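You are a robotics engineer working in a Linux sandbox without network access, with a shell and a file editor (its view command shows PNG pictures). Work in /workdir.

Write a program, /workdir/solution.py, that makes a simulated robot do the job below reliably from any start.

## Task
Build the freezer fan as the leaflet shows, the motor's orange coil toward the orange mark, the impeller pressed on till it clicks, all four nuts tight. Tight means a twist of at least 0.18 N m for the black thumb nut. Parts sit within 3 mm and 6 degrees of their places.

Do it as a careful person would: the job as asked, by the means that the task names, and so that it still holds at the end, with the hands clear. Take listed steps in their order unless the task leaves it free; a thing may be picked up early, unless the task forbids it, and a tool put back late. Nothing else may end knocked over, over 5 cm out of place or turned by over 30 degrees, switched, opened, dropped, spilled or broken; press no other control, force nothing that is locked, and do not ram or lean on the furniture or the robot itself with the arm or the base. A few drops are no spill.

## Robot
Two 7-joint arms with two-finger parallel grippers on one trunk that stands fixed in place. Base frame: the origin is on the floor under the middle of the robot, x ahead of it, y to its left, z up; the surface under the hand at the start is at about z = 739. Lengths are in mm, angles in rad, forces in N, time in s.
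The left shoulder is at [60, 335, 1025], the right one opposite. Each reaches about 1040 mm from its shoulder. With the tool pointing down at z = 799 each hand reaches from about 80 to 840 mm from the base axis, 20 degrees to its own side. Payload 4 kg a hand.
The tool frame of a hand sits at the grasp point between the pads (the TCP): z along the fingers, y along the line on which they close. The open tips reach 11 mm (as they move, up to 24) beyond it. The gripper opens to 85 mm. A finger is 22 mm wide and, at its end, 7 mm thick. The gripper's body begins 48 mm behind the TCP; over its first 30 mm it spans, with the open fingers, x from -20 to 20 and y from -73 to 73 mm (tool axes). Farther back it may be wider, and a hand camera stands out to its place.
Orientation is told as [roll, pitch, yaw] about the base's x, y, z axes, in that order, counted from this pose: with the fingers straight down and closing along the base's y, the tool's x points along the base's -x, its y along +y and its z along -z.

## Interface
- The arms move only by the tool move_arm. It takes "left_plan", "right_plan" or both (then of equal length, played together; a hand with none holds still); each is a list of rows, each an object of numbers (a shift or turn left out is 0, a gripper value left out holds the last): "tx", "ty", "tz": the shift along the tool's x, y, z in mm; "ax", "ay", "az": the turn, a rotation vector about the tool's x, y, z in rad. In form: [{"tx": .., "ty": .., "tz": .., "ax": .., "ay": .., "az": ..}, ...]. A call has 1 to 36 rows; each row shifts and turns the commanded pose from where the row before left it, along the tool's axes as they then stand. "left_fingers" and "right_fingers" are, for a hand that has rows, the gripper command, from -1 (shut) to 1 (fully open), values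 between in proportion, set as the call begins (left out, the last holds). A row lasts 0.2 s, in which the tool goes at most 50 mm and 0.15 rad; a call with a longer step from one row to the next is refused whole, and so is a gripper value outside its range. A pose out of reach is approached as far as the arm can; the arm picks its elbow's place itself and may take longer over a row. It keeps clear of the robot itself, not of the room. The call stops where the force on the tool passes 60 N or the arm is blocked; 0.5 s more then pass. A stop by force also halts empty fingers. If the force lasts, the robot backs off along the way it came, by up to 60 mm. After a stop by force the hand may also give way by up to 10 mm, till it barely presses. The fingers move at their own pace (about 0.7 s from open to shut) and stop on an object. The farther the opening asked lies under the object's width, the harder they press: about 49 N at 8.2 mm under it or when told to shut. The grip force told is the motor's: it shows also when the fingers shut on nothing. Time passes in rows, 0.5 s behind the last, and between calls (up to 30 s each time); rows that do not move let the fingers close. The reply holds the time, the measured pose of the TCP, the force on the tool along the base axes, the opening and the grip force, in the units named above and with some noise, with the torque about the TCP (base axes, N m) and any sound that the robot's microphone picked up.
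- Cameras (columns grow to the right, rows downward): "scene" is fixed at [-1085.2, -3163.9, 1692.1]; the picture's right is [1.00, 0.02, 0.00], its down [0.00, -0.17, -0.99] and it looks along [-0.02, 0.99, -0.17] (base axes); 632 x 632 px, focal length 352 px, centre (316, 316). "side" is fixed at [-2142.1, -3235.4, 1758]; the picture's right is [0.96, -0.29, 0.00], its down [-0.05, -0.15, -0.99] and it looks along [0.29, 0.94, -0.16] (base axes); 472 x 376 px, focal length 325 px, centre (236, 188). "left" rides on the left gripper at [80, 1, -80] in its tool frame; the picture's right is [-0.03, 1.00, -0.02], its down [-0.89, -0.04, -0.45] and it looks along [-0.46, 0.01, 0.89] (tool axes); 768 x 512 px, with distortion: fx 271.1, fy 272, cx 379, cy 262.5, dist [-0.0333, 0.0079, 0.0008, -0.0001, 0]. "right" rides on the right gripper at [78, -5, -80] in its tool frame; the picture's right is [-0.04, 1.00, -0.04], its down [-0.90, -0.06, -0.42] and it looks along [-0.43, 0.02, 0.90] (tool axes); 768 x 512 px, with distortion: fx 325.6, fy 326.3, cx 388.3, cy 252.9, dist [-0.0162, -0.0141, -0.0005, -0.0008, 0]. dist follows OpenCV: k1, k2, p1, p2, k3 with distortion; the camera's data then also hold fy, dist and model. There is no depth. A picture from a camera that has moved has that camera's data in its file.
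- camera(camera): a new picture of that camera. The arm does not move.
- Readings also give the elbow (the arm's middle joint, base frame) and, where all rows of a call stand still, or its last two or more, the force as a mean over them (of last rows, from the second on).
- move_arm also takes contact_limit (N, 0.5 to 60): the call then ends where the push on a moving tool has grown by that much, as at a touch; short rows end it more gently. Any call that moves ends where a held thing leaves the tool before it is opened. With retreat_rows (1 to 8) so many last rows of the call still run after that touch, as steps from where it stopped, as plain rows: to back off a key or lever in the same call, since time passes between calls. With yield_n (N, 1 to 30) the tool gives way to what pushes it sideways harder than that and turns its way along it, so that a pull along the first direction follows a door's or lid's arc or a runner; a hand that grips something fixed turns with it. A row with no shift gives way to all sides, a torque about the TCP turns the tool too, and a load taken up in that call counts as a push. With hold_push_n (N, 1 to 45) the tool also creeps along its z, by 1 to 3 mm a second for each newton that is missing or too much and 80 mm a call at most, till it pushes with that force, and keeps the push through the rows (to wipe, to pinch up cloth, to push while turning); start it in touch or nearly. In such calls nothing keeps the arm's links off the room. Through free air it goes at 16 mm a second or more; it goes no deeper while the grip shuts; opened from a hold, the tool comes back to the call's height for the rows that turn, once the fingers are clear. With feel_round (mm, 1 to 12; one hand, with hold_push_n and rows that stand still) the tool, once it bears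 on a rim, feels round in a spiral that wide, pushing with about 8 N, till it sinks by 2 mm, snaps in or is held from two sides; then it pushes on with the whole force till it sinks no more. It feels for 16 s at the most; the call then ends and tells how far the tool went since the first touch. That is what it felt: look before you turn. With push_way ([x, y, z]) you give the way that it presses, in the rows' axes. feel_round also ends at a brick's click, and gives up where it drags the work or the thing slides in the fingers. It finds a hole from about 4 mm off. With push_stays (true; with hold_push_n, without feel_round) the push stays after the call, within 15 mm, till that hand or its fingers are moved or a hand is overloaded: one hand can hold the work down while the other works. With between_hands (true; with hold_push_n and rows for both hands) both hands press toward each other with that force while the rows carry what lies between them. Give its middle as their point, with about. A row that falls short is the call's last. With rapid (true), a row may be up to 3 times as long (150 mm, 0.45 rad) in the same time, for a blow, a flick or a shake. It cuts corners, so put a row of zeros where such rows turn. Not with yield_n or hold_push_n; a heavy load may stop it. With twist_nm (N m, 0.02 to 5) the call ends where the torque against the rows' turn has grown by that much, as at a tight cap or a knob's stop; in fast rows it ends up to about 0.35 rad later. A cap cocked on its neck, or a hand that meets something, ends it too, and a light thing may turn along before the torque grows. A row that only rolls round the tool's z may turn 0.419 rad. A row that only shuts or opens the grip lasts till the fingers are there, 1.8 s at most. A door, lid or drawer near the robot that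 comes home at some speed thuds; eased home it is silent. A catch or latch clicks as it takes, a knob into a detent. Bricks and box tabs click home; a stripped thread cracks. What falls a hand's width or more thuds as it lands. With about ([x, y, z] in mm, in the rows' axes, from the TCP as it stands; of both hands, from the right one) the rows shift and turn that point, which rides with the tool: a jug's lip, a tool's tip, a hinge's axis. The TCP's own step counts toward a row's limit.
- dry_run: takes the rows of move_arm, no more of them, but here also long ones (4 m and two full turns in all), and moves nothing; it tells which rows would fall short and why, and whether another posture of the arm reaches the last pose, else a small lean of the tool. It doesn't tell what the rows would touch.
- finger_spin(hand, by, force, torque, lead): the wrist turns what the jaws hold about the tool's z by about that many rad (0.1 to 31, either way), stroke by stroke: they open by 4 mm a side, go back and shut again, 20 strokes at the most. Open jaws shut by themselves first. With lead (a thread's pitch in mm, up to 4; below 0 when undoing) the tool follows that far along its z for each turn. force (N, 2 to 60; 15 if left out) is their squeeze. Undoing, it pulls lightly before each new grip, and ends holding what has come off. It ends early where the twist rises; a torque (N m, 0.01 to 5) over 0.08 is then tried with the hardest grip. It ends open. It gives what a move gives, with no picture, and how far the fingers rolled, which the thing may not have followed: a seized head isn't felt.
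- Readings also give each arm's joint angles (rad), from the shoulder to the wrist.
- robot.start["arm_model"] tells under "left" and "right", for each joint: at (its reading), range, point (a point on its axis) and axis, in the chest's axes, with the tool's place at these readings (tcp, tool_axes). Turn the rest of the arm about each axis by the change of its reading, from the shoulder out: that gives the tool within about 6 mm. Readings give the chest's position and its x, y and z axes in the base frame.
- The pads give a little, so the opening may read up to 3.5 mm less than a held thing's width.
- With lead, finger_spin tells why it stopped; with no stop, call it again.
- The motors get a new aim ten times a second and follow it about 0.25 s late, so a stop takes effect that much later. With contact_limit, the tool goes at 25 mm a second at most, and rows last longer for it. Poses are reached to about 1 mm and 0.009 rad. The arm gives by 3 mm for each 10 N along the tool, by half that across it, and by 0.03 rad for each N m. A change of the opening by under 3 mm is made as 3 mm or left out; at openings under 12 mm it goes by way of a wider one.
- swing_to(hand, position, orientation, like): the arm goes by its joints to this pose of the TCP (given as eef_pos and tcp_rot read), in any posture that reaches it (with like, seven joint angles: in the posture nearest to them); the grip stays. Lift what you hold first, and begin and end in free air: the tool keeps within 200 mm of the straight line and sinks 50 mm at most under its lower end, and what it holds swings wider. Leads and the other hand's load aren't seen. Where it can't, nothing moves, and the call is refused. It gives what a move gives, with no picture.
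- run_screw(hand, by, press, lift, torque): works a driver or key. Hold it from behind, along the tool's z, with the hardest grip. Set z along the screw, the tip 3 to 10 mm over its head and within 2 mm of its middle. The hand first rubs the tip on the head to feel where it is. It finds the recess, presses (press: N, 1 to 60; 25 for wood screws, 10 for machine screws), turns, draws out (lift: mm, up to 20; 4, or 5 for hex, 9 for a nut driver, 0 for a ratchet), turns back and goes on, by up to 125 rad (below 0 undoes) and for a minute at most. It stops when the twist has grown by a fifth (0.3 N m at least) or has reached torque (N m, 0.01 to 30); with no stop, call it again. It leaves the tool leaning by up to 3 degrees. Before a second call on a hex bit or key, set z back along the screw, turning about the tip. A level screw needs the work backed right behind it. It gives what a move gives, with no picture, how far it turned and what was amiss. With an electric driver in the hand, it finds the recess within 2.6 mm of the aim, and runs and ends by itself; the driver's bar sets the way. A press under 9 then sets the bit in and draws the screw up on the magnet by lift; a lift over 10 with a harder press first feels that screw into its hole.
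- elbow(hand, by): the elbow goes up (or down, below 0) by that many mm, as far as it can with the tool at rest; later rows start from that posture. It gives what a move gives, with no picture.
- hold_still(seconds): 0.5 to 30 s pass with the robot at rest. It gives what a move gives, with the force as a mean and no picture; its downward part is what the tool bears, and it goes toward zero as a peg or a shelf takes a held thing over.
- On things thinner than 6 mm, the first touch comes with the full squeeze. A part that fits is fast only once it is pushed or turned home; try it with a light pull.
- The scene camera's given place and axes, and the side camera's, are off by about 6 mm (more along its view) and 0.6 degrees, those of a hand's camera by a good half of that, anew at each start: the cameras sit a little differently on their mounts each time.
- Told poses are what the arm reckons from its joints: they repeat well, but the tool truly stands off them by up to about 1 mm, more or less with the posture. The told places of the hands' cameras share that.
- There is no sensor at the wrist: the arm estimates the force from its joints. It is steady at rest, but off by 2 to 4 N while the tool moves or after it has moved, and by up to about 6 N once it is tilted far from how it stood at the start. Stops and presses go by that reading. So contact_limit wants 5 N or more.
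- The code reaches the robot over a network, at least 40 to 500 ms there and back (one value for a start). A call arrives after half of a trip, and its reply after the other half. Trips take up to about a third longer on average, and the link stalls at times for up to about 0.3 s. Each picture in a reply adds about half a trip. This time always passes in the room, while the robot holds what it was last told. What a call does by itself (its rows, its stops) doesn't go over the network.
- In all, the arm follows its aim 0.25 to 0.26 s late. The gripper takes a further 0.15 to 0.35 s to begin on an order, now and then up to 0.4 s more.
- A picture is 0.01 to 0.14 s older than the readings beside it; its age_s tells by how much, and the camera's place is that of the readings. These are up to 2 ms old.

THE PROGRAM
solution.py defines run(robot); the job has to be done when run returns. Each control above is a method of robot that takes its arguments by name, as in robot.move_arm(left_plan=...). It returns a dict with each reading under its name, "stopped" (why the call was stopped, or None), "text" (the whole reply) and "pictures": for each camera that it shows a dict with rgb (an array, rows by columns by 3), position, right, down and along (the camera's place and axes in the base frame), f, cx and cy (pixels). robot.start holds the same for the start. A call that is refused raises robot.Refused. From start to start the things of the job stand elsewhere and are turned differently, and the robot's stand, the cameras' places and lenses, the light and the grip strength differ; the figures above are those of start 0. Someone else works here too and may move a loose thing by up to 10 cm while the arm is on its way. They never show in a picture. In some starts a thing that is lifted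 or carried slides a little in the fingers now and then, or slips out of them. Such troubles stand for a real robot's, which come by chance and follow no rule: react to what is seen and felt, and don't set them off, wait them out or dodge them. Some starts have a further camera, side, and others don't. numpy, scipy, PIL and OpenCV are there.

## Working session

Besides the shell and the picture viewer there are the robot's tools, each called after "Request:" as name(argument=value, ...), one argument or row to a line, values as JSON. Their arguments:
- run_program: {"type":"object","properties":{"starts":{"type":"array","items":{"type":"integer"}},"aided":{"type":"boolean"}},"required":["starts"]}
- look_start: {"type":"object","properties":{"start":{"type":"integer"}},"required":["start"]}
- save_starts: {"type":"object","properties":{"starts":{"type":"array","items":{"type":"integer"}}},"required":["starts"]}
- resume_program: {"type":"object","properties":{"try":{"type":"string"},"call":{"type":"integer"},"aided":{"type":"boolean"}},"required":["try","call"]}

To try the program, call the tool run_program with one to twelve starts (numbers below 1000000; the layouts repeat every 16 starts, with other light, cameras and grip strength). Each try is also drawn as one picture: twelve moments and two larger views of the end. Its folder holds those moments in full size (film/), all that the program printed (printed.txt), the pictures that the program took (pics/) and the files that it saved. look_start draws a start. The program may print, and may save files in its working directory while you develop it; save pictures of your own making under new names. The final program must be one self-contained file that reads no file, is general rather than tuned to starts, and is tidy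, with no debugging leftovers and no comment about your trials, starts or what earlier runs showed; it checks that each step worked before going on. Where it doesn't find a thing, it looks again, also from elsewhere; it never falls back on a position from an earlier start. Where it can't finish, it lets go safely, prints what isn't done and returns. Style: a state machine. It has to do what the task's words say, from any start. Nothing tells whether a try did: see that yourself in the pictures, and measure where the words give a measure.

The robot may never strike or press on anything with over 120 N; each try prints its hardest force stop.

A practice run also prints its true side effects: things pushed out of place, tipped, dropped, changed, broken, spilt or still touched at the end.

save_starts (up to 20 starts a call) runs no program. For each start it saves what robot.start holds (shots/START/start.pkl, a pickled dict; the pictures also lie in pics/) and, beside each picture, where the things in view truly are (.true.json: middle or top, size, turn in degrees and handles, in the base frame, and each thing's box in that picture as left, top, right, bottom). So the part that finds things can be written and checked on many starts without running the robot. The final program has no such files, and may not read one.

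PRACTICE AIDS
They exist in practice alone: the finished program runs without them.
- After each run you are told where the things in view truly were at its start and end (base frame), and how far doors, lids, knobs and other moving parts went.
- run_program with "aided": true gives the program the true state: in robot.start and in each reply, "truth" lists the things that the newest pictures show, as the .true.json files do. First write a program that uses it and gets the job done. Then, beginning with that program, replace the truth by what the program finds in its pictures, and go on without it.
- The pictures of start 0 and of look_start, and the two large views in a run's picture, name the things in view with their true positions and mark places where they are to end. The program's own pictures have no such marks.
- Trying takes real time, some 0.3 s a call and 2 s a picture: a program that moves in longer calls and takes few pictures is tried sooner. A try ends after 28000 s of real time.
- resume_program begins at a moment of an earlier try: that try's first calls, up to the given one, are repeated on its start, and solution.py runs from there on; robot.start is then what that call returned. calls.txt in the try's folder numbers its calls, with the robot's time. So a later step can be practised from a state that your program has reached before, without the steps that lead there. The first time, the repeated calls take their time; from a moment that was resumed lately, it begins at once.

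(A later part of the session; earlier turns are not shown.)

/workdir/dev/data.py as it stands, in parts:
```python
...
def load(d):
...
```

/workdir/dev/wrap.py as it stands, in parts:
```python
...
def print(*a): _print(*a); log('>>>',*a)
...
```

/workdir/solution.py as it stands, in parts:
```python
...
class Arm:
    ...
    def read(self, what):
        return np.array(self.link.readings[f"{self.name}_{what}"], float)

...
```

Request:
run_program(
  starts=[433,1234,20483,516,88886,600,777,651,701,911],
  aided=false,
)

```text
start 433: the program ran to its end; ended at 2707 s after 932 calls; force stops 0; side effects: none; picture: runs/034_start433/film.png
truly, at the start (base frame, mm): fan base plate middle [643.0, -44.0, 786.0], turned -117.0 degrees; motor cushion middle [560.0, 314.0, 747.0], turned 125.0 degrees; fan motor middle [436.0, 205.0, 773.0], turned 106.0 degrees; drip ring middle [417.0, 364.0, 745.0], turned 111.0 degrees; fan shroud middle [648.0, 163.0, 758.0], turned 26.0 degrees; fan guard middle [663.0, -275.0, 748.0], turned 172.0 degrees; fan spacer middle [549.0, 160.0, 765.0], turned 37.0 degrees; fan spacer middle [775.0, 145.0, 755.0], turned 153.0 degrees; fan spacer middle [651.0, 269.0, 765.0], turned -134.0 degrees; fan spacer middle [506.0, 124.0, 765.0], turned -159.0 degrees; fan impeller middle [506.0, -239.0, 754.0], turned -154.0 degrees; black thumb nut middle [540.0, -361.0, 748.0], turned -160.0 degrees; black thumb nut middle [476.0, -450.0, 748.0], turned -177.0 degrees; black thumb nut middle [564.0, -424.0, 748.0], turned 65.0 degrees; black thumb nut middle [648.0, -445.0, 748.0], turned 168.0 degrees; fan motor board middle [574.0, 246.0, 736.0], turned -84.0 degrees
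truly, at the end (base frame, mm): fan base plate middle [552.0, -22.0, 786.0], turned -136.0 degrees; motor cushion middle [552.0, -22.0, 744.0], turned 45.0 degrees; fan motor middle [547.0, -17.0, 774.0], turned -135.0 degrees; drip ring middle [553.0, -23.0, 783.0], turned 66.0 degrees; fan shroud middle [552.0, -23.0, 804.0], turned -46.0 degrees; fan guard middle [552.0, -22.0, 829.0], turned -136.0 degrees; fan spacer middle [553.0, 62.0, 762.0], turned -60.0 degrees; fan spacer middle [551.0, -107.0, 762.0], turned 74.0 degrees; fan spacer middle [467.0, -22.0, 762.0], turned -165.0 degrees; fan spacer middle [636.0, -24.0, 762.0], turned -175.0 degrees; fan impeller middle [552.0, -23.0, 803.0], turned -168.0 degrees; black thumb nut middle [551.0, -107.0, 832.0], turned -180.0 degrees; black thumb nut middle [467.0, -22.0, 832.0], turned -134.0 degrees; black thumb nut middle [636.0, -23.0, 832.0], turned 96.0 degrees; black thumb nut middle [552.0, 62.0, 832.0], turned -150.0 degrees; cleaning cupboard first door middle [120.0, 516.0, 945.0], turned to 0.0 degrees (shut 0.0, open 95.0)
truly, parts that move: cleaning cupboard first door turns from 0 (shut) to 95 (open) degrees: 0 at the start, 0 to 0 on the way, 0 at the end
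base plate and 14 parts found
fan pulled within reach
cushion fitted
motor fitted
drip ring fitted
impeller fitted
impeller clicked
spacer fitted
spacer fitted
spacer fitted
spacer fitted
shroud fitted
pick: the guard is not under the hand
inspect: the guard is not where it was seen
search: no guard was found
guard fitted
nut fitted
nut fitted
nut fitted
nut fitted
nut run down
nut run down
nut run down
nut run down
nut tightened with about 0.60 N m
nut tightened with about 0.53 N m
nut tightened with about 0.52 N m
nut tightened with about 0.43 N m
nut tightened with about 0.75 N m
nut tightened with about 0.63 N m
nut tightened with about 0.76 N m
nut tightened with about 0.66 N m
The fan is built.

start 1234: the program ran to its end; ended at 2640 s after 921 calls; force stops 0; side effects: none; picture: runs/034_start1234/film.png
truly, at the start (base frame, mm): fan base plate middle [687.0, 88.0, 788.0], turned 8.0 degrees; motor cushion middle [482.0, 279.0, 749.0], turned -85.0 degrees; fan motor middle [532.0, 481.0, 774.0], turned -123.0 degrees; drip ring middle [579.0, 410.0, 747.0], turned -33.0 degrees; fan shroud middle [621.0, 263.0, 760.0], turned -27.0 degrees; fan guard middle [683.0, -150.0, 750.0], turned 161.0 degrees; fan spacer middle [586.0, 464.0, 766.0], turned -134.0 degrees; fan spacer middle [479.0, 486.0, 766.0], turned -176.0 degrees; fan spacer middle [718.0, 412.0, 766.0], turned 142.0 degrees; fan spacer middle [685.0, 469.0, 766.0], turned -80.0 degrees; fan impeller middle [541.0, -132.0, 756.0], turned -70.0 degrees; black thumb nut middle [635.0, -275.0, 749.0], turned -35.0 degrees; black thumb nut middle [466.0, -286.0, 749.0], turned 172.0 degrees; black thumb nut middle [468.0, -201.0, 749.0], turned -7.0 degrees;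 black thumb nut middle [642.0, -340.0, 749.0], turned 6.0 degrees; fan motor board middle [578.0, 370.0, 738.0], turned -85.0 degrees
truly, at the end (base frame, mm): fan base plate middle [576.0, 70.0, 788.0], turned -7.0 degrees; motor cushion middle [576.0, 69.0, 747.0], turned -7.0 degrees; fan motor middle [575.0, 62.0, 776.0], turned -7.0 degrees; fan shroud middle [576.0, 69.0, 805.0], turned -97.0 degrees; fan guard middle [576.0, 70.0, 831.0], turned 173.0 degrees; fan spacer middle [627.0, 4.0, 764.0], turned 177.0 degrees; fan spacer middle [641.0, 121.0, 764.0], turned 168.0 degrees; fan spacer middle [524.0, 136.0, 764.0], turned 103.0 degrees; fan spacer middle [509.0, 18.0, 764.0], turned -130.0 degrees; fan impeller middle [577.0, 70.0, 805.0], turned -73.0 degrees; black thumb nut middle [510.0, 18.0, 833.0], turned -117.0 degrees; black thumb nut middle [642.0, 121.0, 833.0], turned -150.0 degrees; black thumb nut middle [628.0, 3.0, 833.0], turned -122.0 degrees; black thumb nut middle [524.0, 136.0, 833.0], turned -60.0 degrees; cleaning cupboard first door middle [153.0, 662.0, 947.0], turned to 0.0 degrees (shut 0.0, open 95.0); fan motor board middle [578.0, 370.0, 738.0], turned -85.0 degrees
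truly, parts that move: cleaning cupboard first door turns from 0 (shut) to 95 (open) degrees: 0 at the start, 0 to 0 on the way, 0 at the end
base plate and 13 parts found
fan pulled within reach
cushion fitted
motor fitted
drip ring fitted
impeller fitted
impeller clicked
spacer fitted
spacer fitted
spacer fitted
spacer fitted
shroud fitted
guard fitted
nut fitted
nut fitted
nut fitted
nut fitted
nut run down
nut run down
nut run down
nut run down
nut tightened with about 0.52 N m
nut tightened with about 0.43 N m
nut tightened with about 0.57 N m
nut tightened with about 0.32 N m
nut tightened with about 0.43 N m
nut tightened with about 0.29 N m
nut tightened with about 0.40 N m
nut tightened with about 0.40 N m
The fan is built.

start 20483: the program ran to its end; ended at 2618 s after 855 calls; force stops 0; side effects: none; picture: runs/034_start20483/film.png
truly, at the start (base frame, mm): fan base plate middle [655.0, -25.0, 785.0], turned -172.0 degrees; motor cushion middle [468.0, 156.0, 747.0], turned -90.0 degrees; fan motor middle [439.0, 248.0, 772.0], turned -92.0 degrees; drip ring middle [401.0, -397.0, 745.0], turned 46.0 degrees; fan shroud middle [727.0, 295.0, 758.0], turned 117.0 degrees; fan guard middle [623.0, -285.0, 748.0], turned 148.0 degrees; fan spacer middle [523.0, 183.0, 764.0], turned 78.0 degrees; fan spacer middle [437.0, 354.0, 764.0], turned 82.0 degrees; fan spacer middle [517.0, 309.0, 764.0], turned 32.0 degrees; fan spacer middle [699.0, 385.0, 764.0], turned -82.0 degrees; fan impeller middle [502.0, -213.0, 754.0], turned 150.0 degrees; black thumb nut middle [490.0, -288.0, 748.0], turned 20.0 degrees; black thumb nut middle [508.0, 256.0, 748.0], turned -1.0 degrees; black thumb nut middle [483.0, -407.0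, 748.0], turned 70.0 degrees; black thumb nut middle [597.0, -447.0, 748.0], turned -54.0 degrees; fan motor board middle [570.0, 246.0, 736.0], turned -90.0 degrees
truly, at the end (base frame, mm): fan base plate middle [617.0, -24.0, 785.0], turned -177.0 degrees; motor cushion middle [617.0, -24.0, 745.0], turned 3.0 degrees; fan motor middle [617.0, -16.0, 774.0], turned -177.0 degrees; fan shroud middle [617.0, -24.0, 803.0], turned 93.0 degrees; fan guard middle [617.0, -24.0, 828.0], turned -177.0 degrees; fan spacer middle [677.0, -79.0, 762.0], turned 45.0 degrees; fan spacer middle [561.0, -85.0, 762.0], turned 79.0 degrees; fan spacer middle [555.0, 31.0, 762.0], turned 7.0 degrees; fan spacer middle [671.0, 38.0, 762.0], turned -103.0 degrees; fan impeller middle [617.0, -24.0, 802.0], turned 138.0 degrees; black thumb nut middle [672.0, 38.0, 830.0], turned 107.0 degrees; black thumb nut middle [555.0, 31.0, 830.0], turned -95.0 degrees; black thumb nut middle [561.0, -85.0, 830.0], turned 125.0 degrees; cleaning cupboard first door middle [176.0, 588.0, 946.0], turned to 0.0 degrees (shut 0.0, open 95.0); fan guard board middle [570.0, -301.0, 736.0], turned -101.0 degrees; fan motor board middle [570.0, 246.0, 736.0], turned -90.0 degrees
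truly, parts that move: cleaning cupboard first door turns from 0 (shut) to 95 (open) degrees: 0 at the start, 0 to 0 on the way, 0 at the end
base plate and 14 parts found
fan pulled within reach
cushion fitted
motor fitted
drip ring fitted
impeller fitted
impeller clicked
spacer fitted
spacer fitted
spacer fitted
spacer fitted
shroud fitted
guard fitted
nut fitted
nut fitted
nut fitted
inspect: the nut is not where it was seen
nut fitted
nut run down
nut run down
nut run down
nut run down
nut tightened with about 0.54 N m
nut tightened with about 0.56 N m
nut tightened with about 0.65 N m
nut tightened with about 0.43 N m
nut tightened with about 0.58 N m
nut tightened with about 0.61 N m
nut tightened with about 0.57 N m
nut tightened with about 0.57 N m
The fan is built.

start 516: the program ran to its end; ended at 2494 s after 859 calls; force stops 0; side effects: none; picture: runs/034_start516/film.png
truly, at the start (base frame, mm): fan base plate middle [676.0, -96.0, 802.0], turned -100.0 degrees; motor cushion middle [542.0, 124.0, 764.0], turned -91.0 degrees; fan motor middle [579.0, 229.0, 789.0], turned 22.0 degrees; drip ring middle [579.0, 338.0, 762.0], turned 63.0 degrees; fan shroud middle [687.0, 119.0, 775.0], turned -68.0 degrees; fan guard middle [727.0, -280.0, 765.0], turned -116.0 degrees; fan spacer middle [503.0, 264.0, 781.0], turned -14.0 degrees; fan spacer middle [778.0, 254.0, 781.0], turned 122.0 degrees; fan spacer middle [830.0, 112.0, 757.0], turned -99.0 degrees; fan spacer middle [681.0, 271.0, 781.0], turned 129.0 degrees; fan impeller middle [552.0, -289.0, 771.0], turned 58.0 degrees; black thumb nut middle [548.0, -368.0, 764.0], turned -109.0 degrees; black thumb nut middle [509.0, -397.0, 764.0], turned -176.0 degrees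; black thumb nut middle [649.0, -437.0, 764.0], turned -78.0 degrees; black thumb nut middle [752.0, -464.0, 764.0], turned 91.0 degrees; cleaning cupboard first door middle [223.0, 509.0, 962.0], turned to 0.0 degrees (shut 0.0, open 95.0)
truly, at the end (base frame, mm): fan base plate middle [569.0, -57.0, 802.0], turned -107.0 degrees; motor cushion middle [569.0, -58.0, 762.0], turned -107.0 degrees; fan motor middle [562.0, -55.0, 790.0], turned -107.0 degrees; fan shroud middle [570.0, -57.0, 819.0], turned -107.0 degrees; fan guard middle [570.0, -57.0, 844.0], turned -107.0 degrees; fan spacer middle [608.0, -130.0, 778.0], turned -134.0 degrees; fan spacer middle [497.0, -95.0, 778.0], turned 62.0 degrees; fan spacer middle [531.0, 15.0, 778.0], turned -122.0 degrees; fan spacer middle [642.0, -19.0, 778.0], turned 129.0 degrees; fan impeller middle [570.0, -57.0, 818.0], turned 61.0 degrees; black thumb nut middle [642.0, -19.0, 846.0], turned -56.0 degrees; black thumb nut middle [607.0, -130.0, 846.0], turned -160.0 degrees; black thumb nut middle [531.0, 16.0, 846.0], turned -27.0 degrees; black thumb nut middle [497.0, -95.0, 846.0], turned 135.0 degrees; cleaning cupboard first door middle [223.0, 509.0, 962.0], turned to 0.0 degrees (shut 0.0, open 95.0)
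truly, parts that move: cleaning cupboard first door turns from 0 (shut) to 95 (open) degrees: 0 at the start, 0 to 0 on the way, 0 at the end
base plate and 14 parts found
fan pulled within reach
cushion fitted
motor fitted
drip ring fitted
impeller fitted
impeller clicked
spacer fitted
spacer fitted
spacer fitted
spacer fitted
shroud fitted
guard fitted
nut fitted
nut fitted
nut fitted
nut fitted
nut run down
nut run down
nut run down
nut run down
nut tightened with about 0.52 N m
nut tightened with about 0.48 N m
nut tightened with about 0.55 N m
nut tightened with about 0.49 N m
nut tightened with about 0.51 N m
nut tightened with about 0.61 N m
nut tightened with about 0.58 N m
nut tightened with about 0.50 N m
The fan is built.

start 88886: the program ran to its end; ended at 2653 s after 840 calls; force stops 0; side effects: none; picture: runs/034_start88886/film.png
truly, at the start (base frame, mm): fan base plate middle [736.0, 11.0, 799.0], turned 61.0 degrees; motor cushion middle [501.0, 204.0, 762.0], turned -84.0 degrees; fan motor middle [503.0, 279.0, 787.0], turned 63.0 degrees; drip ring middle [551.0, 362.0, 760.0], turned 25.0 degrees; fan shroud middle [635.0, 265.0, 773.0], turned 165.0 degrees; fan guard middle [710.0, -200.0, 763.0], turned 9.0 degrees; fan spacer middle [689.0, 453.0, 770.0], turned -147.0 degrees; fan spacer middle [605.0, 382.0, 779.0], turned -145.0 degrees; fan spacer middle [734.0, 432.0, 779.0], turned 167.0 degrees; fan spacer middle [739.0, 341.0, 779.0], turned 164.0 degrees; fan impeller middle [560.0, -207.0, 769.0], turned 100.0 degrees; black thumb nut middle [612.0, -291.0, 763.0], turned 60.0 degrees; black thumb nut middle [563.0, -319.0, 763.0], turned -173.0 degrees; black thumb nut middle [672.0, -355.0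, 763.0], turned 70.0 degrees; black thumb nut middle [718.0, -320.0, 763.0], turned 75.0 degrees; fan motor board middle [603.0, 296.0, 751.0], turned -84.0 degrees
truly, at the end (base frame, mm): fan base plate middle [609.0, 47.0, 799.0], turned 39.0 degrees; fan motor middle [615.0, 40.0, 788.0], turned 38.0 degrees; drip ring middle [610.0, 46.0, 797.0], turned -35.0 degrees; fan shroud middle [609.0, 46.0, 816.0], turned 129.0 degrees; fan guard middle [608.0, 47.0, 841.0], turned 39.0 degrees; fan spacer middle [689.0, 37.0, 776.0], turned 175.0 degrees; fan spacer middle [528.0, 56.0, 776.0], turned 155.0 degrees; fan spacer middle [599.0, -34.0, 776.0], turned 116.0 degrees; fan impeller middle [610.0, 47.0, 816.0], turned 93.0 degrees; black thumb nut middle [618.0, 127.0, 843.0], turned 60.0 degrees; black thumb nut middle [600.0, -34.0, 843.0], turned 66.0 degrees; black thumb nut middle [689.0, 38.0, 843.0], turned 57.0 degrees; cleaning cupboard first door middle [171.0, 552.0, 961.0], turned to 0.0 degrees (shut 0.0, open 95.0); fan motor board middle [603.0, 296.0, 751.0], turned -84.0 degrees
truly, parts that move: cleaning cupboard first door turns from 0 (shut) to 95 (open) degrees: 0 at the start, 0 to 0 on the way, 0 at the end; white mailer right inner wall turns from 90 (shut) to 0 (open) degrees: 0 at the start, 0 to 0 on the way, 0 at the end
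base plate and 14 parts found
fan pulled within reach
cushion fitted
motor fitted
drip ring fitted
impeller fitted
impeller clicked
spacer fitted
spacer fitted
spacer fitted
spacer fitted
shroud fitted
pick: the guard is not under the hand
inspect: the guard is not where it was seen
guard fitted
nut fitted
nut fitted
nut fitted
nut fitted
nut run down
nut run down
nut run down
nut run down
nut tightened with about 0.52 N m
nut tightened with about 0.55 N m
nut tightened with about 0.57 N m
nut tightened with about 0.58 N m
nut tightened with about 0.54 N m
nut tightened with about 0.89 N m
nut tightened with about 0.62 N m
nut tightened with about 0.90 N m
The fan is built.

start 600: the program ran to its end; ended at 2386 s after 878 calls; force stops 0; side effects: none; picture: runs/034_start600/film.png
truly, at the start (base frame, mm): fan base plate middle [722.0, -82.0, 785.0], turned -53.0 degrees; motor cushion middle [592.0, 139.0, 746.0], turned -91.0 degrees; fan motor middle [606.0, 214.0, 771.0], turned -119.0 degrees; drip ring middle [599.0, 342.0, 744.0], turned -31.0 degrees; fan shroud middle [728.0, 188.0, 757.0], turned 92.0 degrees; fan guard middle [708.0, -314.0, 747.0], turned 163.0 degrees; fan spacer middle [854.0, 196.0, 763.0], turned 118.0 degrees; fan spacer middle [676.0, 317.0, 763.0], turned 38.0 degrees; fan spacer middle [826.0, 291.0, 763.0], turned 27.0 degrees; fan spacer middle [562.0, 278.0, 763.0], turned -89.0 degrees; fan impeller middle [575.0, -258.0, 753.0], turned -17.0 degrees; black thumb nut middle [522.0, -391.0, 747.0], turned 44.0 degrees; black thumb nut middle [512.0, -445.0, 747.0], turned 147.0 degrees; black thumb nut middle [486.0, -374.0, 747.0], turned 38.0 degrees; black thumb nut middle [667.0, -459.0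, 747.0], turned -120.0 degrees; cleaning cupboard first door middle [315.0, 558.0, 945.0], turned to 0.0 degrees (shut 0.0, open 95.0)
truly, at the end (base frame, mm): fan base plate middle [604.0, -70.0, 785.0], turned -60.0 degrees; motor cushion middle [604.0, -70.0, 744.0], turned -60.0 degrees; fan motor middle [597.0, -74.0, 773.0], turned -60.0 degrees; fan shroud middle [604.0, -70.0, 802.0], turned 120.0 degrees; fan guard middle [604.0, -70.0, 827.0], turned -150.0 degrees; fan spacer middle [524.0, -49.0, 761.0], turned 111.0 degrees; fan spacer middle [626.0, 10.0, 761.0], turned -31.0 degrees; fan spacer middle [683.0, -92.0, 761.0], turned 174.0 degrees; fan impeller middle [605.0, -70.0, 801.0], turned -9.0 degrees; black thumb nut middle [684.0, -92.0, 829.0], turned 26.0 degrees; black thumb nut middle [582.0, -150.0, 829.0], turned 143.0 degrees; black thumb nut middle [625.0, 10.0, 829.0], turned 42.0 degrees; black thumb nut middle [524.0, -48.0, 829.0], turned -123.0 degrees; cleaning cupboard first door middle [315.0, 558.0, 945.0], turned to 0.0 degrees (shut 0.0, open 95.0)
truly, parts that move: cleaning cupboard first door turns from 0 (shut) to 95 (open) degrees: 0 at the start, 0 to 0 on the way, 0 at the end
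base plate and 14 parts found
fan pulled within reach
cushion fitted
motor fitted
pick: the drip ring is not under the hand
inspect: the drip ring is not where it was seen
drip ring fitted
impeller fitted
impeller clicked
spacer fitted
spacer fitted
spacer fitted
spacer fitted
shroud fitted
guard fitted
nut fitted
nut fitted
nut fitted
nut fitted
nut run down
nut run down
nut run down
nut run down
nut tightened with about 0.51 N m
nut tightened with about 0.56 N m
nut tightened with about 0.53 N m
nut tightened with about 0.56 N m
nut tightened with about 0.54 N m
nut tightened with about 0.64 N m
nut tightened with about 0.79 N m
nut tightened with about 0.53 N m
The fan is built.

start 777: the program ran to its end; ended at 2911 s after 975 calls; force stops 0; side effects: none; picture: runs/034_start777/film.png
truly, at the start (base frame, mm): fan base plate middle [689.0, -88.0, 785.0], turned 86.0 degrees; motor cushion middle [489.0, 163.0, 747.0], turned -95.0 degrees; fan motor middle [551.0, 278.0, 772.0], turned 131.0 degrees; drip ring middle [546.0, 363.0, 745.0], turned -122.0 degrees; fan shroud middle [676.0, 177.0, 758.0], turned 97.0 degrees; fan guard middle [670.0, -330.0, 748.0], turned 131.0 degrees; fan spacer middle [666.0, 306.0, 764.0], turned 4.0 degrees; fan spacer middle [465.0, 316.0, 764.0], turned -14.0 degrees; fan spacer middle [685.0, 343.0, 764.0], turned 146.0 degrees; fan spacer middle [774.0, 338.0, 764.0], turned 49.0 degrees; fan impeller middle [508.0, -274.0, 754.0], turned -146.0 degrees; black thumb nut middle [580.0, -388.0, 748.0], turned 37.0 degrees; black thumb nut middle [454.0, -399.0, 748.0], turned -170.0 degrees; black thumb nut middle [528.0, -450.0, 748.0], turned -117.0 degrees; black thumb nut middle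 [610.0, -474.0, 748.0], turned -50.0 degrees; fan motor board middle [614.0, 232.0, 736.0], turned -95.0 degrees
truly, at the end (base frame, mm): fan base plate middle [596.0, -43.0, 785.0], turned 85.0 degrees; motor cushion middle [597.0, -43.0, 744.0], turned -94.0 degrees; fan motor middle [605.0, -43.0, 773.0], turned 85.0 degrees; drip ring middle [597.0, -43.0, 782.0], turned -149.0 degrees; fan shroud middle [597.0, -43.0, 802.0], turned 85.0 degrees; fan guard middle [597.0, -42.0, 827.0], turned 175.0 degrees; fan spacer middle [660.0, 11.0, 761.0], turned 23.0 degrees; fan spacer middle [650.0, -105.0, 761.0], turned -150.0 degrees; fan spacer middle [534.0, -96.0, 761.0], turned 6.0 degrees; fan impeller middle [597.0, -43.0, 801.0], turned -142.0 degrees; black thumb nut middle [660.0, 11.0, 830.0], turned 72.0 degrees; black thumb nut middle [543.0, 21.0, 830.0], turned -130.0 degrees; black thumb nut middle [650.0, -106.0, 830.0], turned -87.0 degrees; black thumb nut middle [533.0, -96.0, 830.0], turned -13.0 degrees; cleaning cupboard first door middle [206.0, 556.0, 945.0], turned to 0.0 degrees (shut 0.0, open 95.0); fan guard board middle [582.0, -353.0, 736.0], turned -102.0 degrees
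truly, parts that move: cleaning cupboard first door turns from 0 (shut) to 95 (open) degrees: 0 at the start, 0 to 0 on the way, 0 at the end
base plate and 14 parts found
fan pulled within reach
cushion fitted
motor fitted
bring: the left arm stopped on its way: stopped in row 9 (left hand): the held thing left the tool; the commanded pose is now the measured one
drip ring fitted
impeller fitted
impeller clicked
spacer fitted
spacer fitted
spacer fitted
spacer fitted
shroud fitted
guard fitted
nut fitted
nut fitted
nut fitted
nut fitted
nut run down
nut run down
nut run down
nut run down
nut tightened with about 0.27 N m
nut tightened with about 0.27 N m
nut tightened with about 0.27 N m
nut tightened with about 0.27 N m
nut tightened with about 0.27 N m
nut tightened with about 0.27 N m
nut tightened with about 0.27 N m
nut tightened with about 0.27 N m
The fan is built.

start 651: the program ran to its end; ended at 2776 s after 815 calls; force stops 0; side effects: none; picture: runs/034_start651/film.png
truly, at the start (base frame, mm): fan base plate middle [729.0, 92.0, 790.0], turned -1.0 degrees; motor cushion middle [528.0, 288.0, 752.0], turned -88.0 degrees; fan motor middle [515.0, 367.0, 778.0], turned 165.0 degrees; drip ring middle [639.0, 419.0, 750.0], turned 84.0 degrees; fan shroud middle [731.0, 310.0, 763.0], turned 136.0 degrees; fan guard middle [785.0, -137.0, 753.0], turned 28.0 degrees; fan spacer middle [564.0, 378.0, 770.0], turned 167.0 degrees; fan spacer middle [593.0, 475.0, 770.0], turned 178.0 degrees; fan spacer middle [687.0, 481.0, 770.0], turned -23.0 degrees; fan spacer middle [744.0, 441.0, 770.0], turned -10.0 degrees; fan impeller middle [595.0, -131.0, 760.0], turned -70.0 degrees; black thumb nut middle [563.0, -219.0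, 753.0], turned 56.0 degrees; black thumb nut middle [538.0, -281.0, 753.0], turned -97.0 degrees; black thumb nut middle [708.0, -291.0, 753.0], turned -142.0 degrees; black thumb nut middle [787.0, -279.0, 753.0], turned -48.0 degrees; cleaning cupboard first door middle [211.0, 650.0, 950.0], turned to 0.0 degrees (shut 0.0, open 95.0)
truly, at the end (base frame, mm): fan base plate middle [593.0, 63.0, 790.0], turned -15.0 degrees; motor cushion middle [593.0, 63.0, 749.0], turned -15.0 degrees; fan motor middle [592.0, 55.0, 778.0], turned -15.0 degrees; drip ring middle [594.0, 63.0, 787.0], turned 40.0 degrees; fan shroud middle [593.0, 62.0, 808.0], turned 75.0 degrees; fan guard middle [593.0, 63.0, 833.0], turned 75.0 degrees; fan spacer middle [665.0, 104.0, 766.0], turned 171.0 degrees; fan spacer middle [520.0, 21.0, 766.0], turned 122.0 degrees; fan spacer middle [634.0, -10.0, 766.0], turned -67.0 degrees; fan impeller middle [594.0, 63.0, 807.0], turned -80.0 degrees; black thumb nut middle [634.0, -10.0, 835.0], turned -180.0 degrees; black thumb nut middle [665.0, 104.0, 835.0], turned -38.0 degrees; black thumb nut middle [551.0, 135.0, 835.0], turned -11.0 degrees; black thumb nut middle [520.0, 21.0, 835.0], turned 86.0 degrees; cleaning cupboard first door middle [211.0, 650.0, 950.0], turned to 0.0 degrees (shut 0.0, open 95.0)
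truly, parts that move: cleaning cupboard first door turns from 0 (shut) to 95 (open) degrees: 0 at the start, 0 to 0 on the way, 0 at the end
base plate and 14 parts found
fan pulled within reach
cushion fitted
motor fitted
drip ring fitted
impeller fitted
impeller clicked
spacer fitted
spacer fitted
spacer fitted
spacer fitted
shroud fitted
guard fitted
nut fitted
nut fitted
nut fitted
nut fitted
nut run down
nut run down
nut run down
nut run down
nut tightened with about 0.57 N m
nut tightened with about 0.55 N m
nut tightened with about 0.52 N m
nut tightened with about 0.52 N m
nut tightened with about 0.71 N m
nut tightened with about 0.92 N m
nut tightened with about 0.74 N m
nut tightened with about 0.85 N m
The fan is built.

start 701: the program ran to its end; ended at 3056 s after 821 calls; force stops 0; side effects: none; picture: runs/034_start701/film.png
truly, at the start (base frame, mm): fan base plate middle [528.0, 39.0, 800.0], turned 0.0 degrees; motor cushion middle [347.0, 336.0, 759.0], turned -4.0 degrees; fan motor middle [420.0, 332.0, 785.0], turned -89.0 degrees; drip ring middle [590.0, -301.0, 757.0], turned -157.0 degrees; fan shroud middle [594.0, 340.0, 771.0], turned -118.0 degrees; fan guard middle [574.0, -162.0, 760.0], turned -14.0 degrees; fan spacer middle [460.0, 286.0, 777.0], turned 63.0 degrees; fan spacer middle [379.0, 451.0, 777.0], turned 18.0 degrees; fan spacer middle [430.0, 381.0, 777.0], turned -153.0 degrees; fan spacer middle [621.0, 222.0, 777.0], turned 10.0 degrees; fan impeller middle [404.0, -176.0, 767.0], turned -136.0 degrees; black thumb nut middle [489.0, -268.0, 760.0], turned -144.0 degrees; black thumb nut middle [540.0, -315.0, 760.0], turned -160.0 degrees; black thumb nut middle [637.0, 446.0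, 760.0], turned -110.0 degrees; black thumb nut middle [467.0, -358.0, 760.0], turned -19.0 degrees; fan motor board middle [489.0, 336.0, 748.0], turned -91.0 degrees
truly, at the end (base frame, mm): fan base plate middle [526.0, 41.0, 800.0], turned -9.0 degrees; motor cushion middle [527.0, 41.0, 757.0], turned -9.0 degrees; fan motor middle [526.0, 33.0, 788.0], turned -9.0 degrees; fan shroud middle [526.0, 40.0, 819.0], turned 171.0 degrees; fan guard middle [526.0, 41.0, 845.0], turned -9.0 degrees; fan spacer middle [475.0, 112.0, 775.0], turned 52.0 degrees; fan spacer middle [597.0, 92.0, 775.0], turned -22.0 degrees; fan spacer middle [577.0, -29.0, 775.0], turned 152.0 degrees; fan spacer middle [456.0, -10.0, 775.0], turned -32.0 degrees; fan impeller middle [527.0, 41.0, 818.0], turned -132.0 degrees; black thumb nut middle [475.0, 112.0, 847.0], turned -46.0 degrees; black thumb nut middle [577.0, -30.0, 847.0], turned -97.0 degrees; black thumb nut middle [597.0, 92.0, 847.0], turned -82.0 degrees; black thumb nut middle [455.0, -10.0, 847.0], turned 82.0 degrees; fan motor board middle [489.0, 336.0, 748.0], turned -91.0 degrees; fan guard board middle [502.0, -224.0, 748.0], turned -85.0 degrees
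truly, parts that move: cleaning cupboard first door turns from 0 (shut) to 95 (open) degrees: 0 at the start, 0 to 0 on the way, 0 at the end
base plate and 14 parts found
cushion fitted
motor fitted
drip ring fitted
impeller fitted
impeller clicked
spacer fitted
spacer fitted
spacer fitted
spacer fitted
shroud fitted
guard fitted
nut fitted
nut fitted
inspect: the nut is not where it was seen
nut fitted
nut fitted
nut run down
nut run down
nut run down
nut run down
nut tightened with about 0.56 N m
nut tightened with about 0.58 N m
nut tightened with about 0.51 N m
nut tightened with about 0.55 N m
nut tightened with about 0.55 N m
nut tightened with about 0.71 N m
nut tightened with about 0.68 N m
nut tightened with about 0.68 N m
The fan is built.

start 911: the program ran to its end; ended at 2354 s after 802 calls; force stops 0; side effects: none; picture: runs/034_start911/film.png
truly, at the start (base frame, mm): fan base plate middle [584.0, 9.0, 797.0], turned 134.0 degrees; motor cushion middle [434.0, 348.0, 757.0], turned -161.0 degrees; fan motor middle [367.0, 334.0, 783.0], turned -160.0 degrees; drip ring middle [389.0, 430.0, 755.0], turned 22.0 degrees; fan shroud middle [633.0, 261.0, 768.0], turned -176.0 degrees; fan guard middle [620.0, -263.0, 758.0], turned 14.0 degrees; fan spacer middle [437.0, 257.0, 775.0], turned -129.0 degrees; fan spacer middle [472.0, 207.0, 775.0], turned -73.0 degrees; fan spacer middle [529.0, 370.0, 775.0], turned -2.0 degrees; fan spacer middle [451.0, 148.0, 750.0], turned -9.0 degrees; fan impeller middle [456.0, -255.0, 764.0], turned 68.0 degrees; black thumb nut middle [501.0, -425.0, 758.0], turned -113.0 degrees; black thumb nut middle [435.0, -366.0, 758.0], turned 61.0 degrees; black thumb nut middle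 [427.0, -394.0, 758.0], turned -62.0 degrees; black thumb nut middle [694.0, -381.0, 758.0], turned -159.0 degrees; fan motor board middle [494.0, 311.0, 745.0], turned -91.0 degrees
truly, at the end (base frame, mm): fan base plate middle [589.0, 5.0, 797.0], turned 116.0 degrees; motor cushion middle [590.0, 4.0, 754.0], turned 116.0 degrees; fan motor middle [597.0, 8.0, 784.0], turned 116.0 degrees; drip ring middle [589.0, 4.0, 794.0], turned -50.0 degrees; fan shroud middle [589.0, 4.0, 815.0], turned -154.0 degrees; fan guard middle [589.0, 5.0, 841.0], turned 26.0 degrees; fan spacer middle [671.0, -24.0, 772.0], turned -164.0 degrees; fan spacer middle [618.0, 86.0, 772.0], turned -88.0 degrees; fan spacer middle [507.0, 33.0, 772.0], turned 172.0 degrees; fan impeller middle [589.0, 5.0, 814.0], turned 59.0 degrees; black thumb nut middle [561.0, -77.0, 843.0], turned -27.0 degrees; black thumb nut middle [617.0, 86.0, 843.0], turned 69.0 degrees; black thumb nut middle [670.0, -24.0, 843.0], turned 29.0 degrees; black thumb nut middle [508.0, 33.0, 843.0], turned -79.0 degrees; cleaning cupboard first door middle [42.0, 562.0, 954.0], turned to 0.0 degrees (shut 0.0, open 95.0); fan motor board middle [494.0, 311.0, 745.0], turned -91.0 degrees
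truly, parts that move: cleaning cupboard first door turns from 0 (shut) to 95 (open) degrees: 0 at the start, 0 to 0 on the way, 0 at the end
base plate and 14 parts found
cushion fitted
motor fitted
drip ring fitted
impeller fitted
impeller clicked
spacer fitted
spacer fitted
spacer fitted
spacer fitted
shroud fitted
guard fitted
nut fitted
nut fitted
nut fitted
nut fitted
nut run down
nut run down
nut run down
nut run down
nut tightened with about 0.56 N m
nut tightened with about 0.51 N m
nut tightened with about 0.54 N m
nut tightened with about 0.53 N m
nut tightened with about 0.83 N m
nut tightened with about 0.86 N m
nut tightened with about 0.64 N m
nut tightened with about 0.72 N m
The fan is built.
```

```bash
cd /workdir && cmp solution.py runs/034_start433/solution.py && echo "solution.py is the file that ran"; cat > /tmp/mont2.py <<'E'
import glob,cv2,json,numpy as np
C={433:(552,-22,815),1234:(576,70,817),20483:(617,-24,814),516:(570,-57,830),88886:(609,47,827),600:(604,-70,813),777:(597,-43,813),651:(593,63,819),701:(526,41,831),911:(589,5,827)}
cols=[]
for s,c in C.items():
    ps=sorted(glob.glob(f'runs/034_start{s}/pics/*.json'),key=lambda p:int(p.split('/')[-1].split('_')[0]))[-12:]
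    o=[]
    for p in ps:
        d=json.load(open(p)); v=np.array(c)-d['position']; z=v@d['along']; u=d['cx']+d['f']*(v@d['right'])/z; w=d['cy']+d['f']*(v@d['down'])/z
        o.append((abs(w-190)+0.3*abs(u-384)+300*(z<150),p,u,w,d['f']*135/z))
    ims=[]
    for _,p,u,w,r in sorted(o)[:2]:
        im=cv2.resize(cv2.getRectSubPix(cv2.imread(p[:-5]+'.png'),(int(2*r),)*2,(u,w)),(340,340))
        cv2.putText(im,f"{s} {p.split('/')[-1][:-5]}",(5,18),0,0.55,(0,0,255),2); ims.append(im)
    cols.append(np.vstack(ims))
cv2.imwrite('/tmp/end34.png',np.vstack([np.hstack(cols[:5]),np.hstack(cols[5:])]))
E
python /tmp/mont2.py
```

```text
solution.py is the file that ran
```

View /tmp/end34.png

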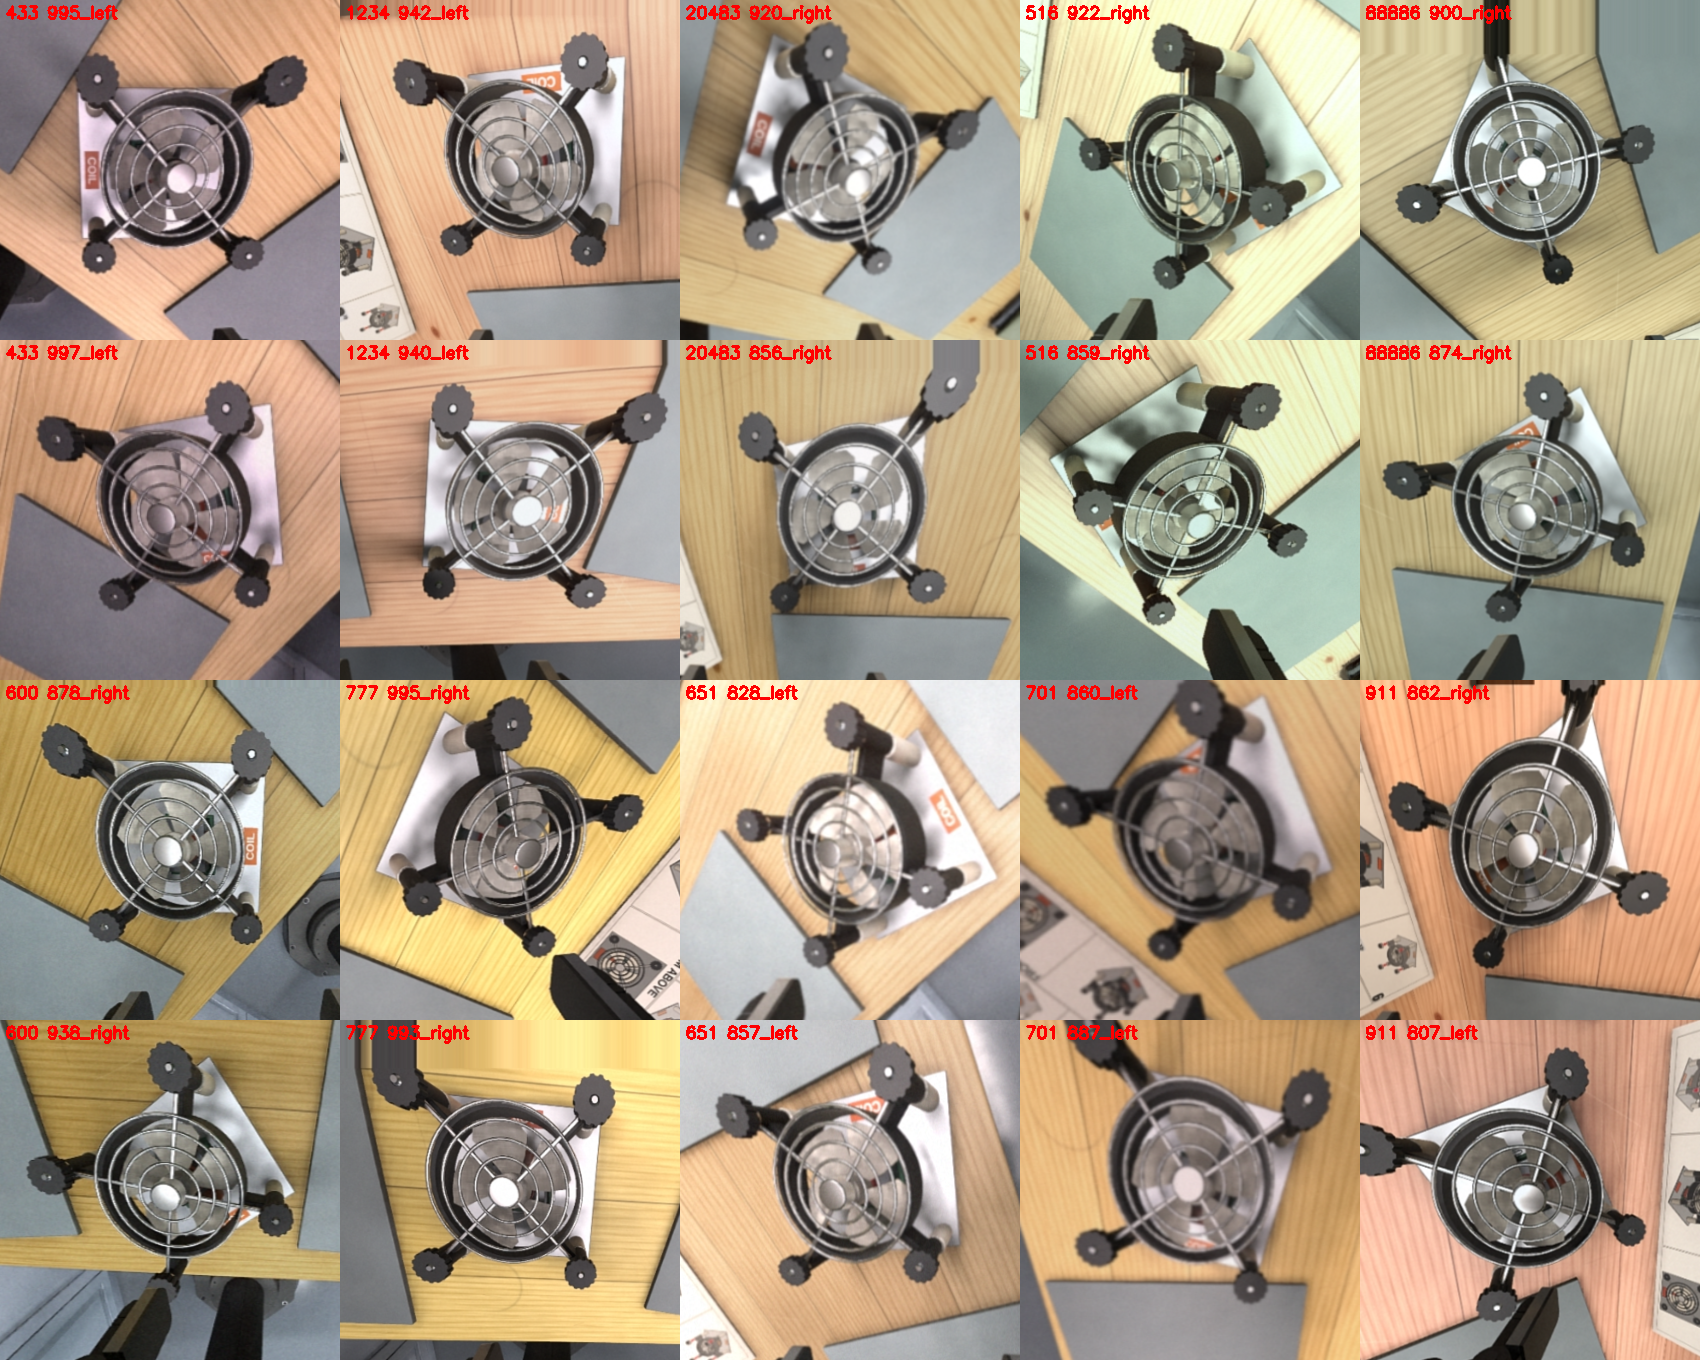

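```bash
cd /workdir && cmp solution.py /tmp/final_034.py && echo identical && python3 -c "import ast;ast.parse(open('solution.py').read());print('parses')" && wc -l solution.py && grep -nE "open\(|imread|imwrite|np\.load|pickle|truth" solution.py
```

```text
identical
parses
2419 solution.py
```

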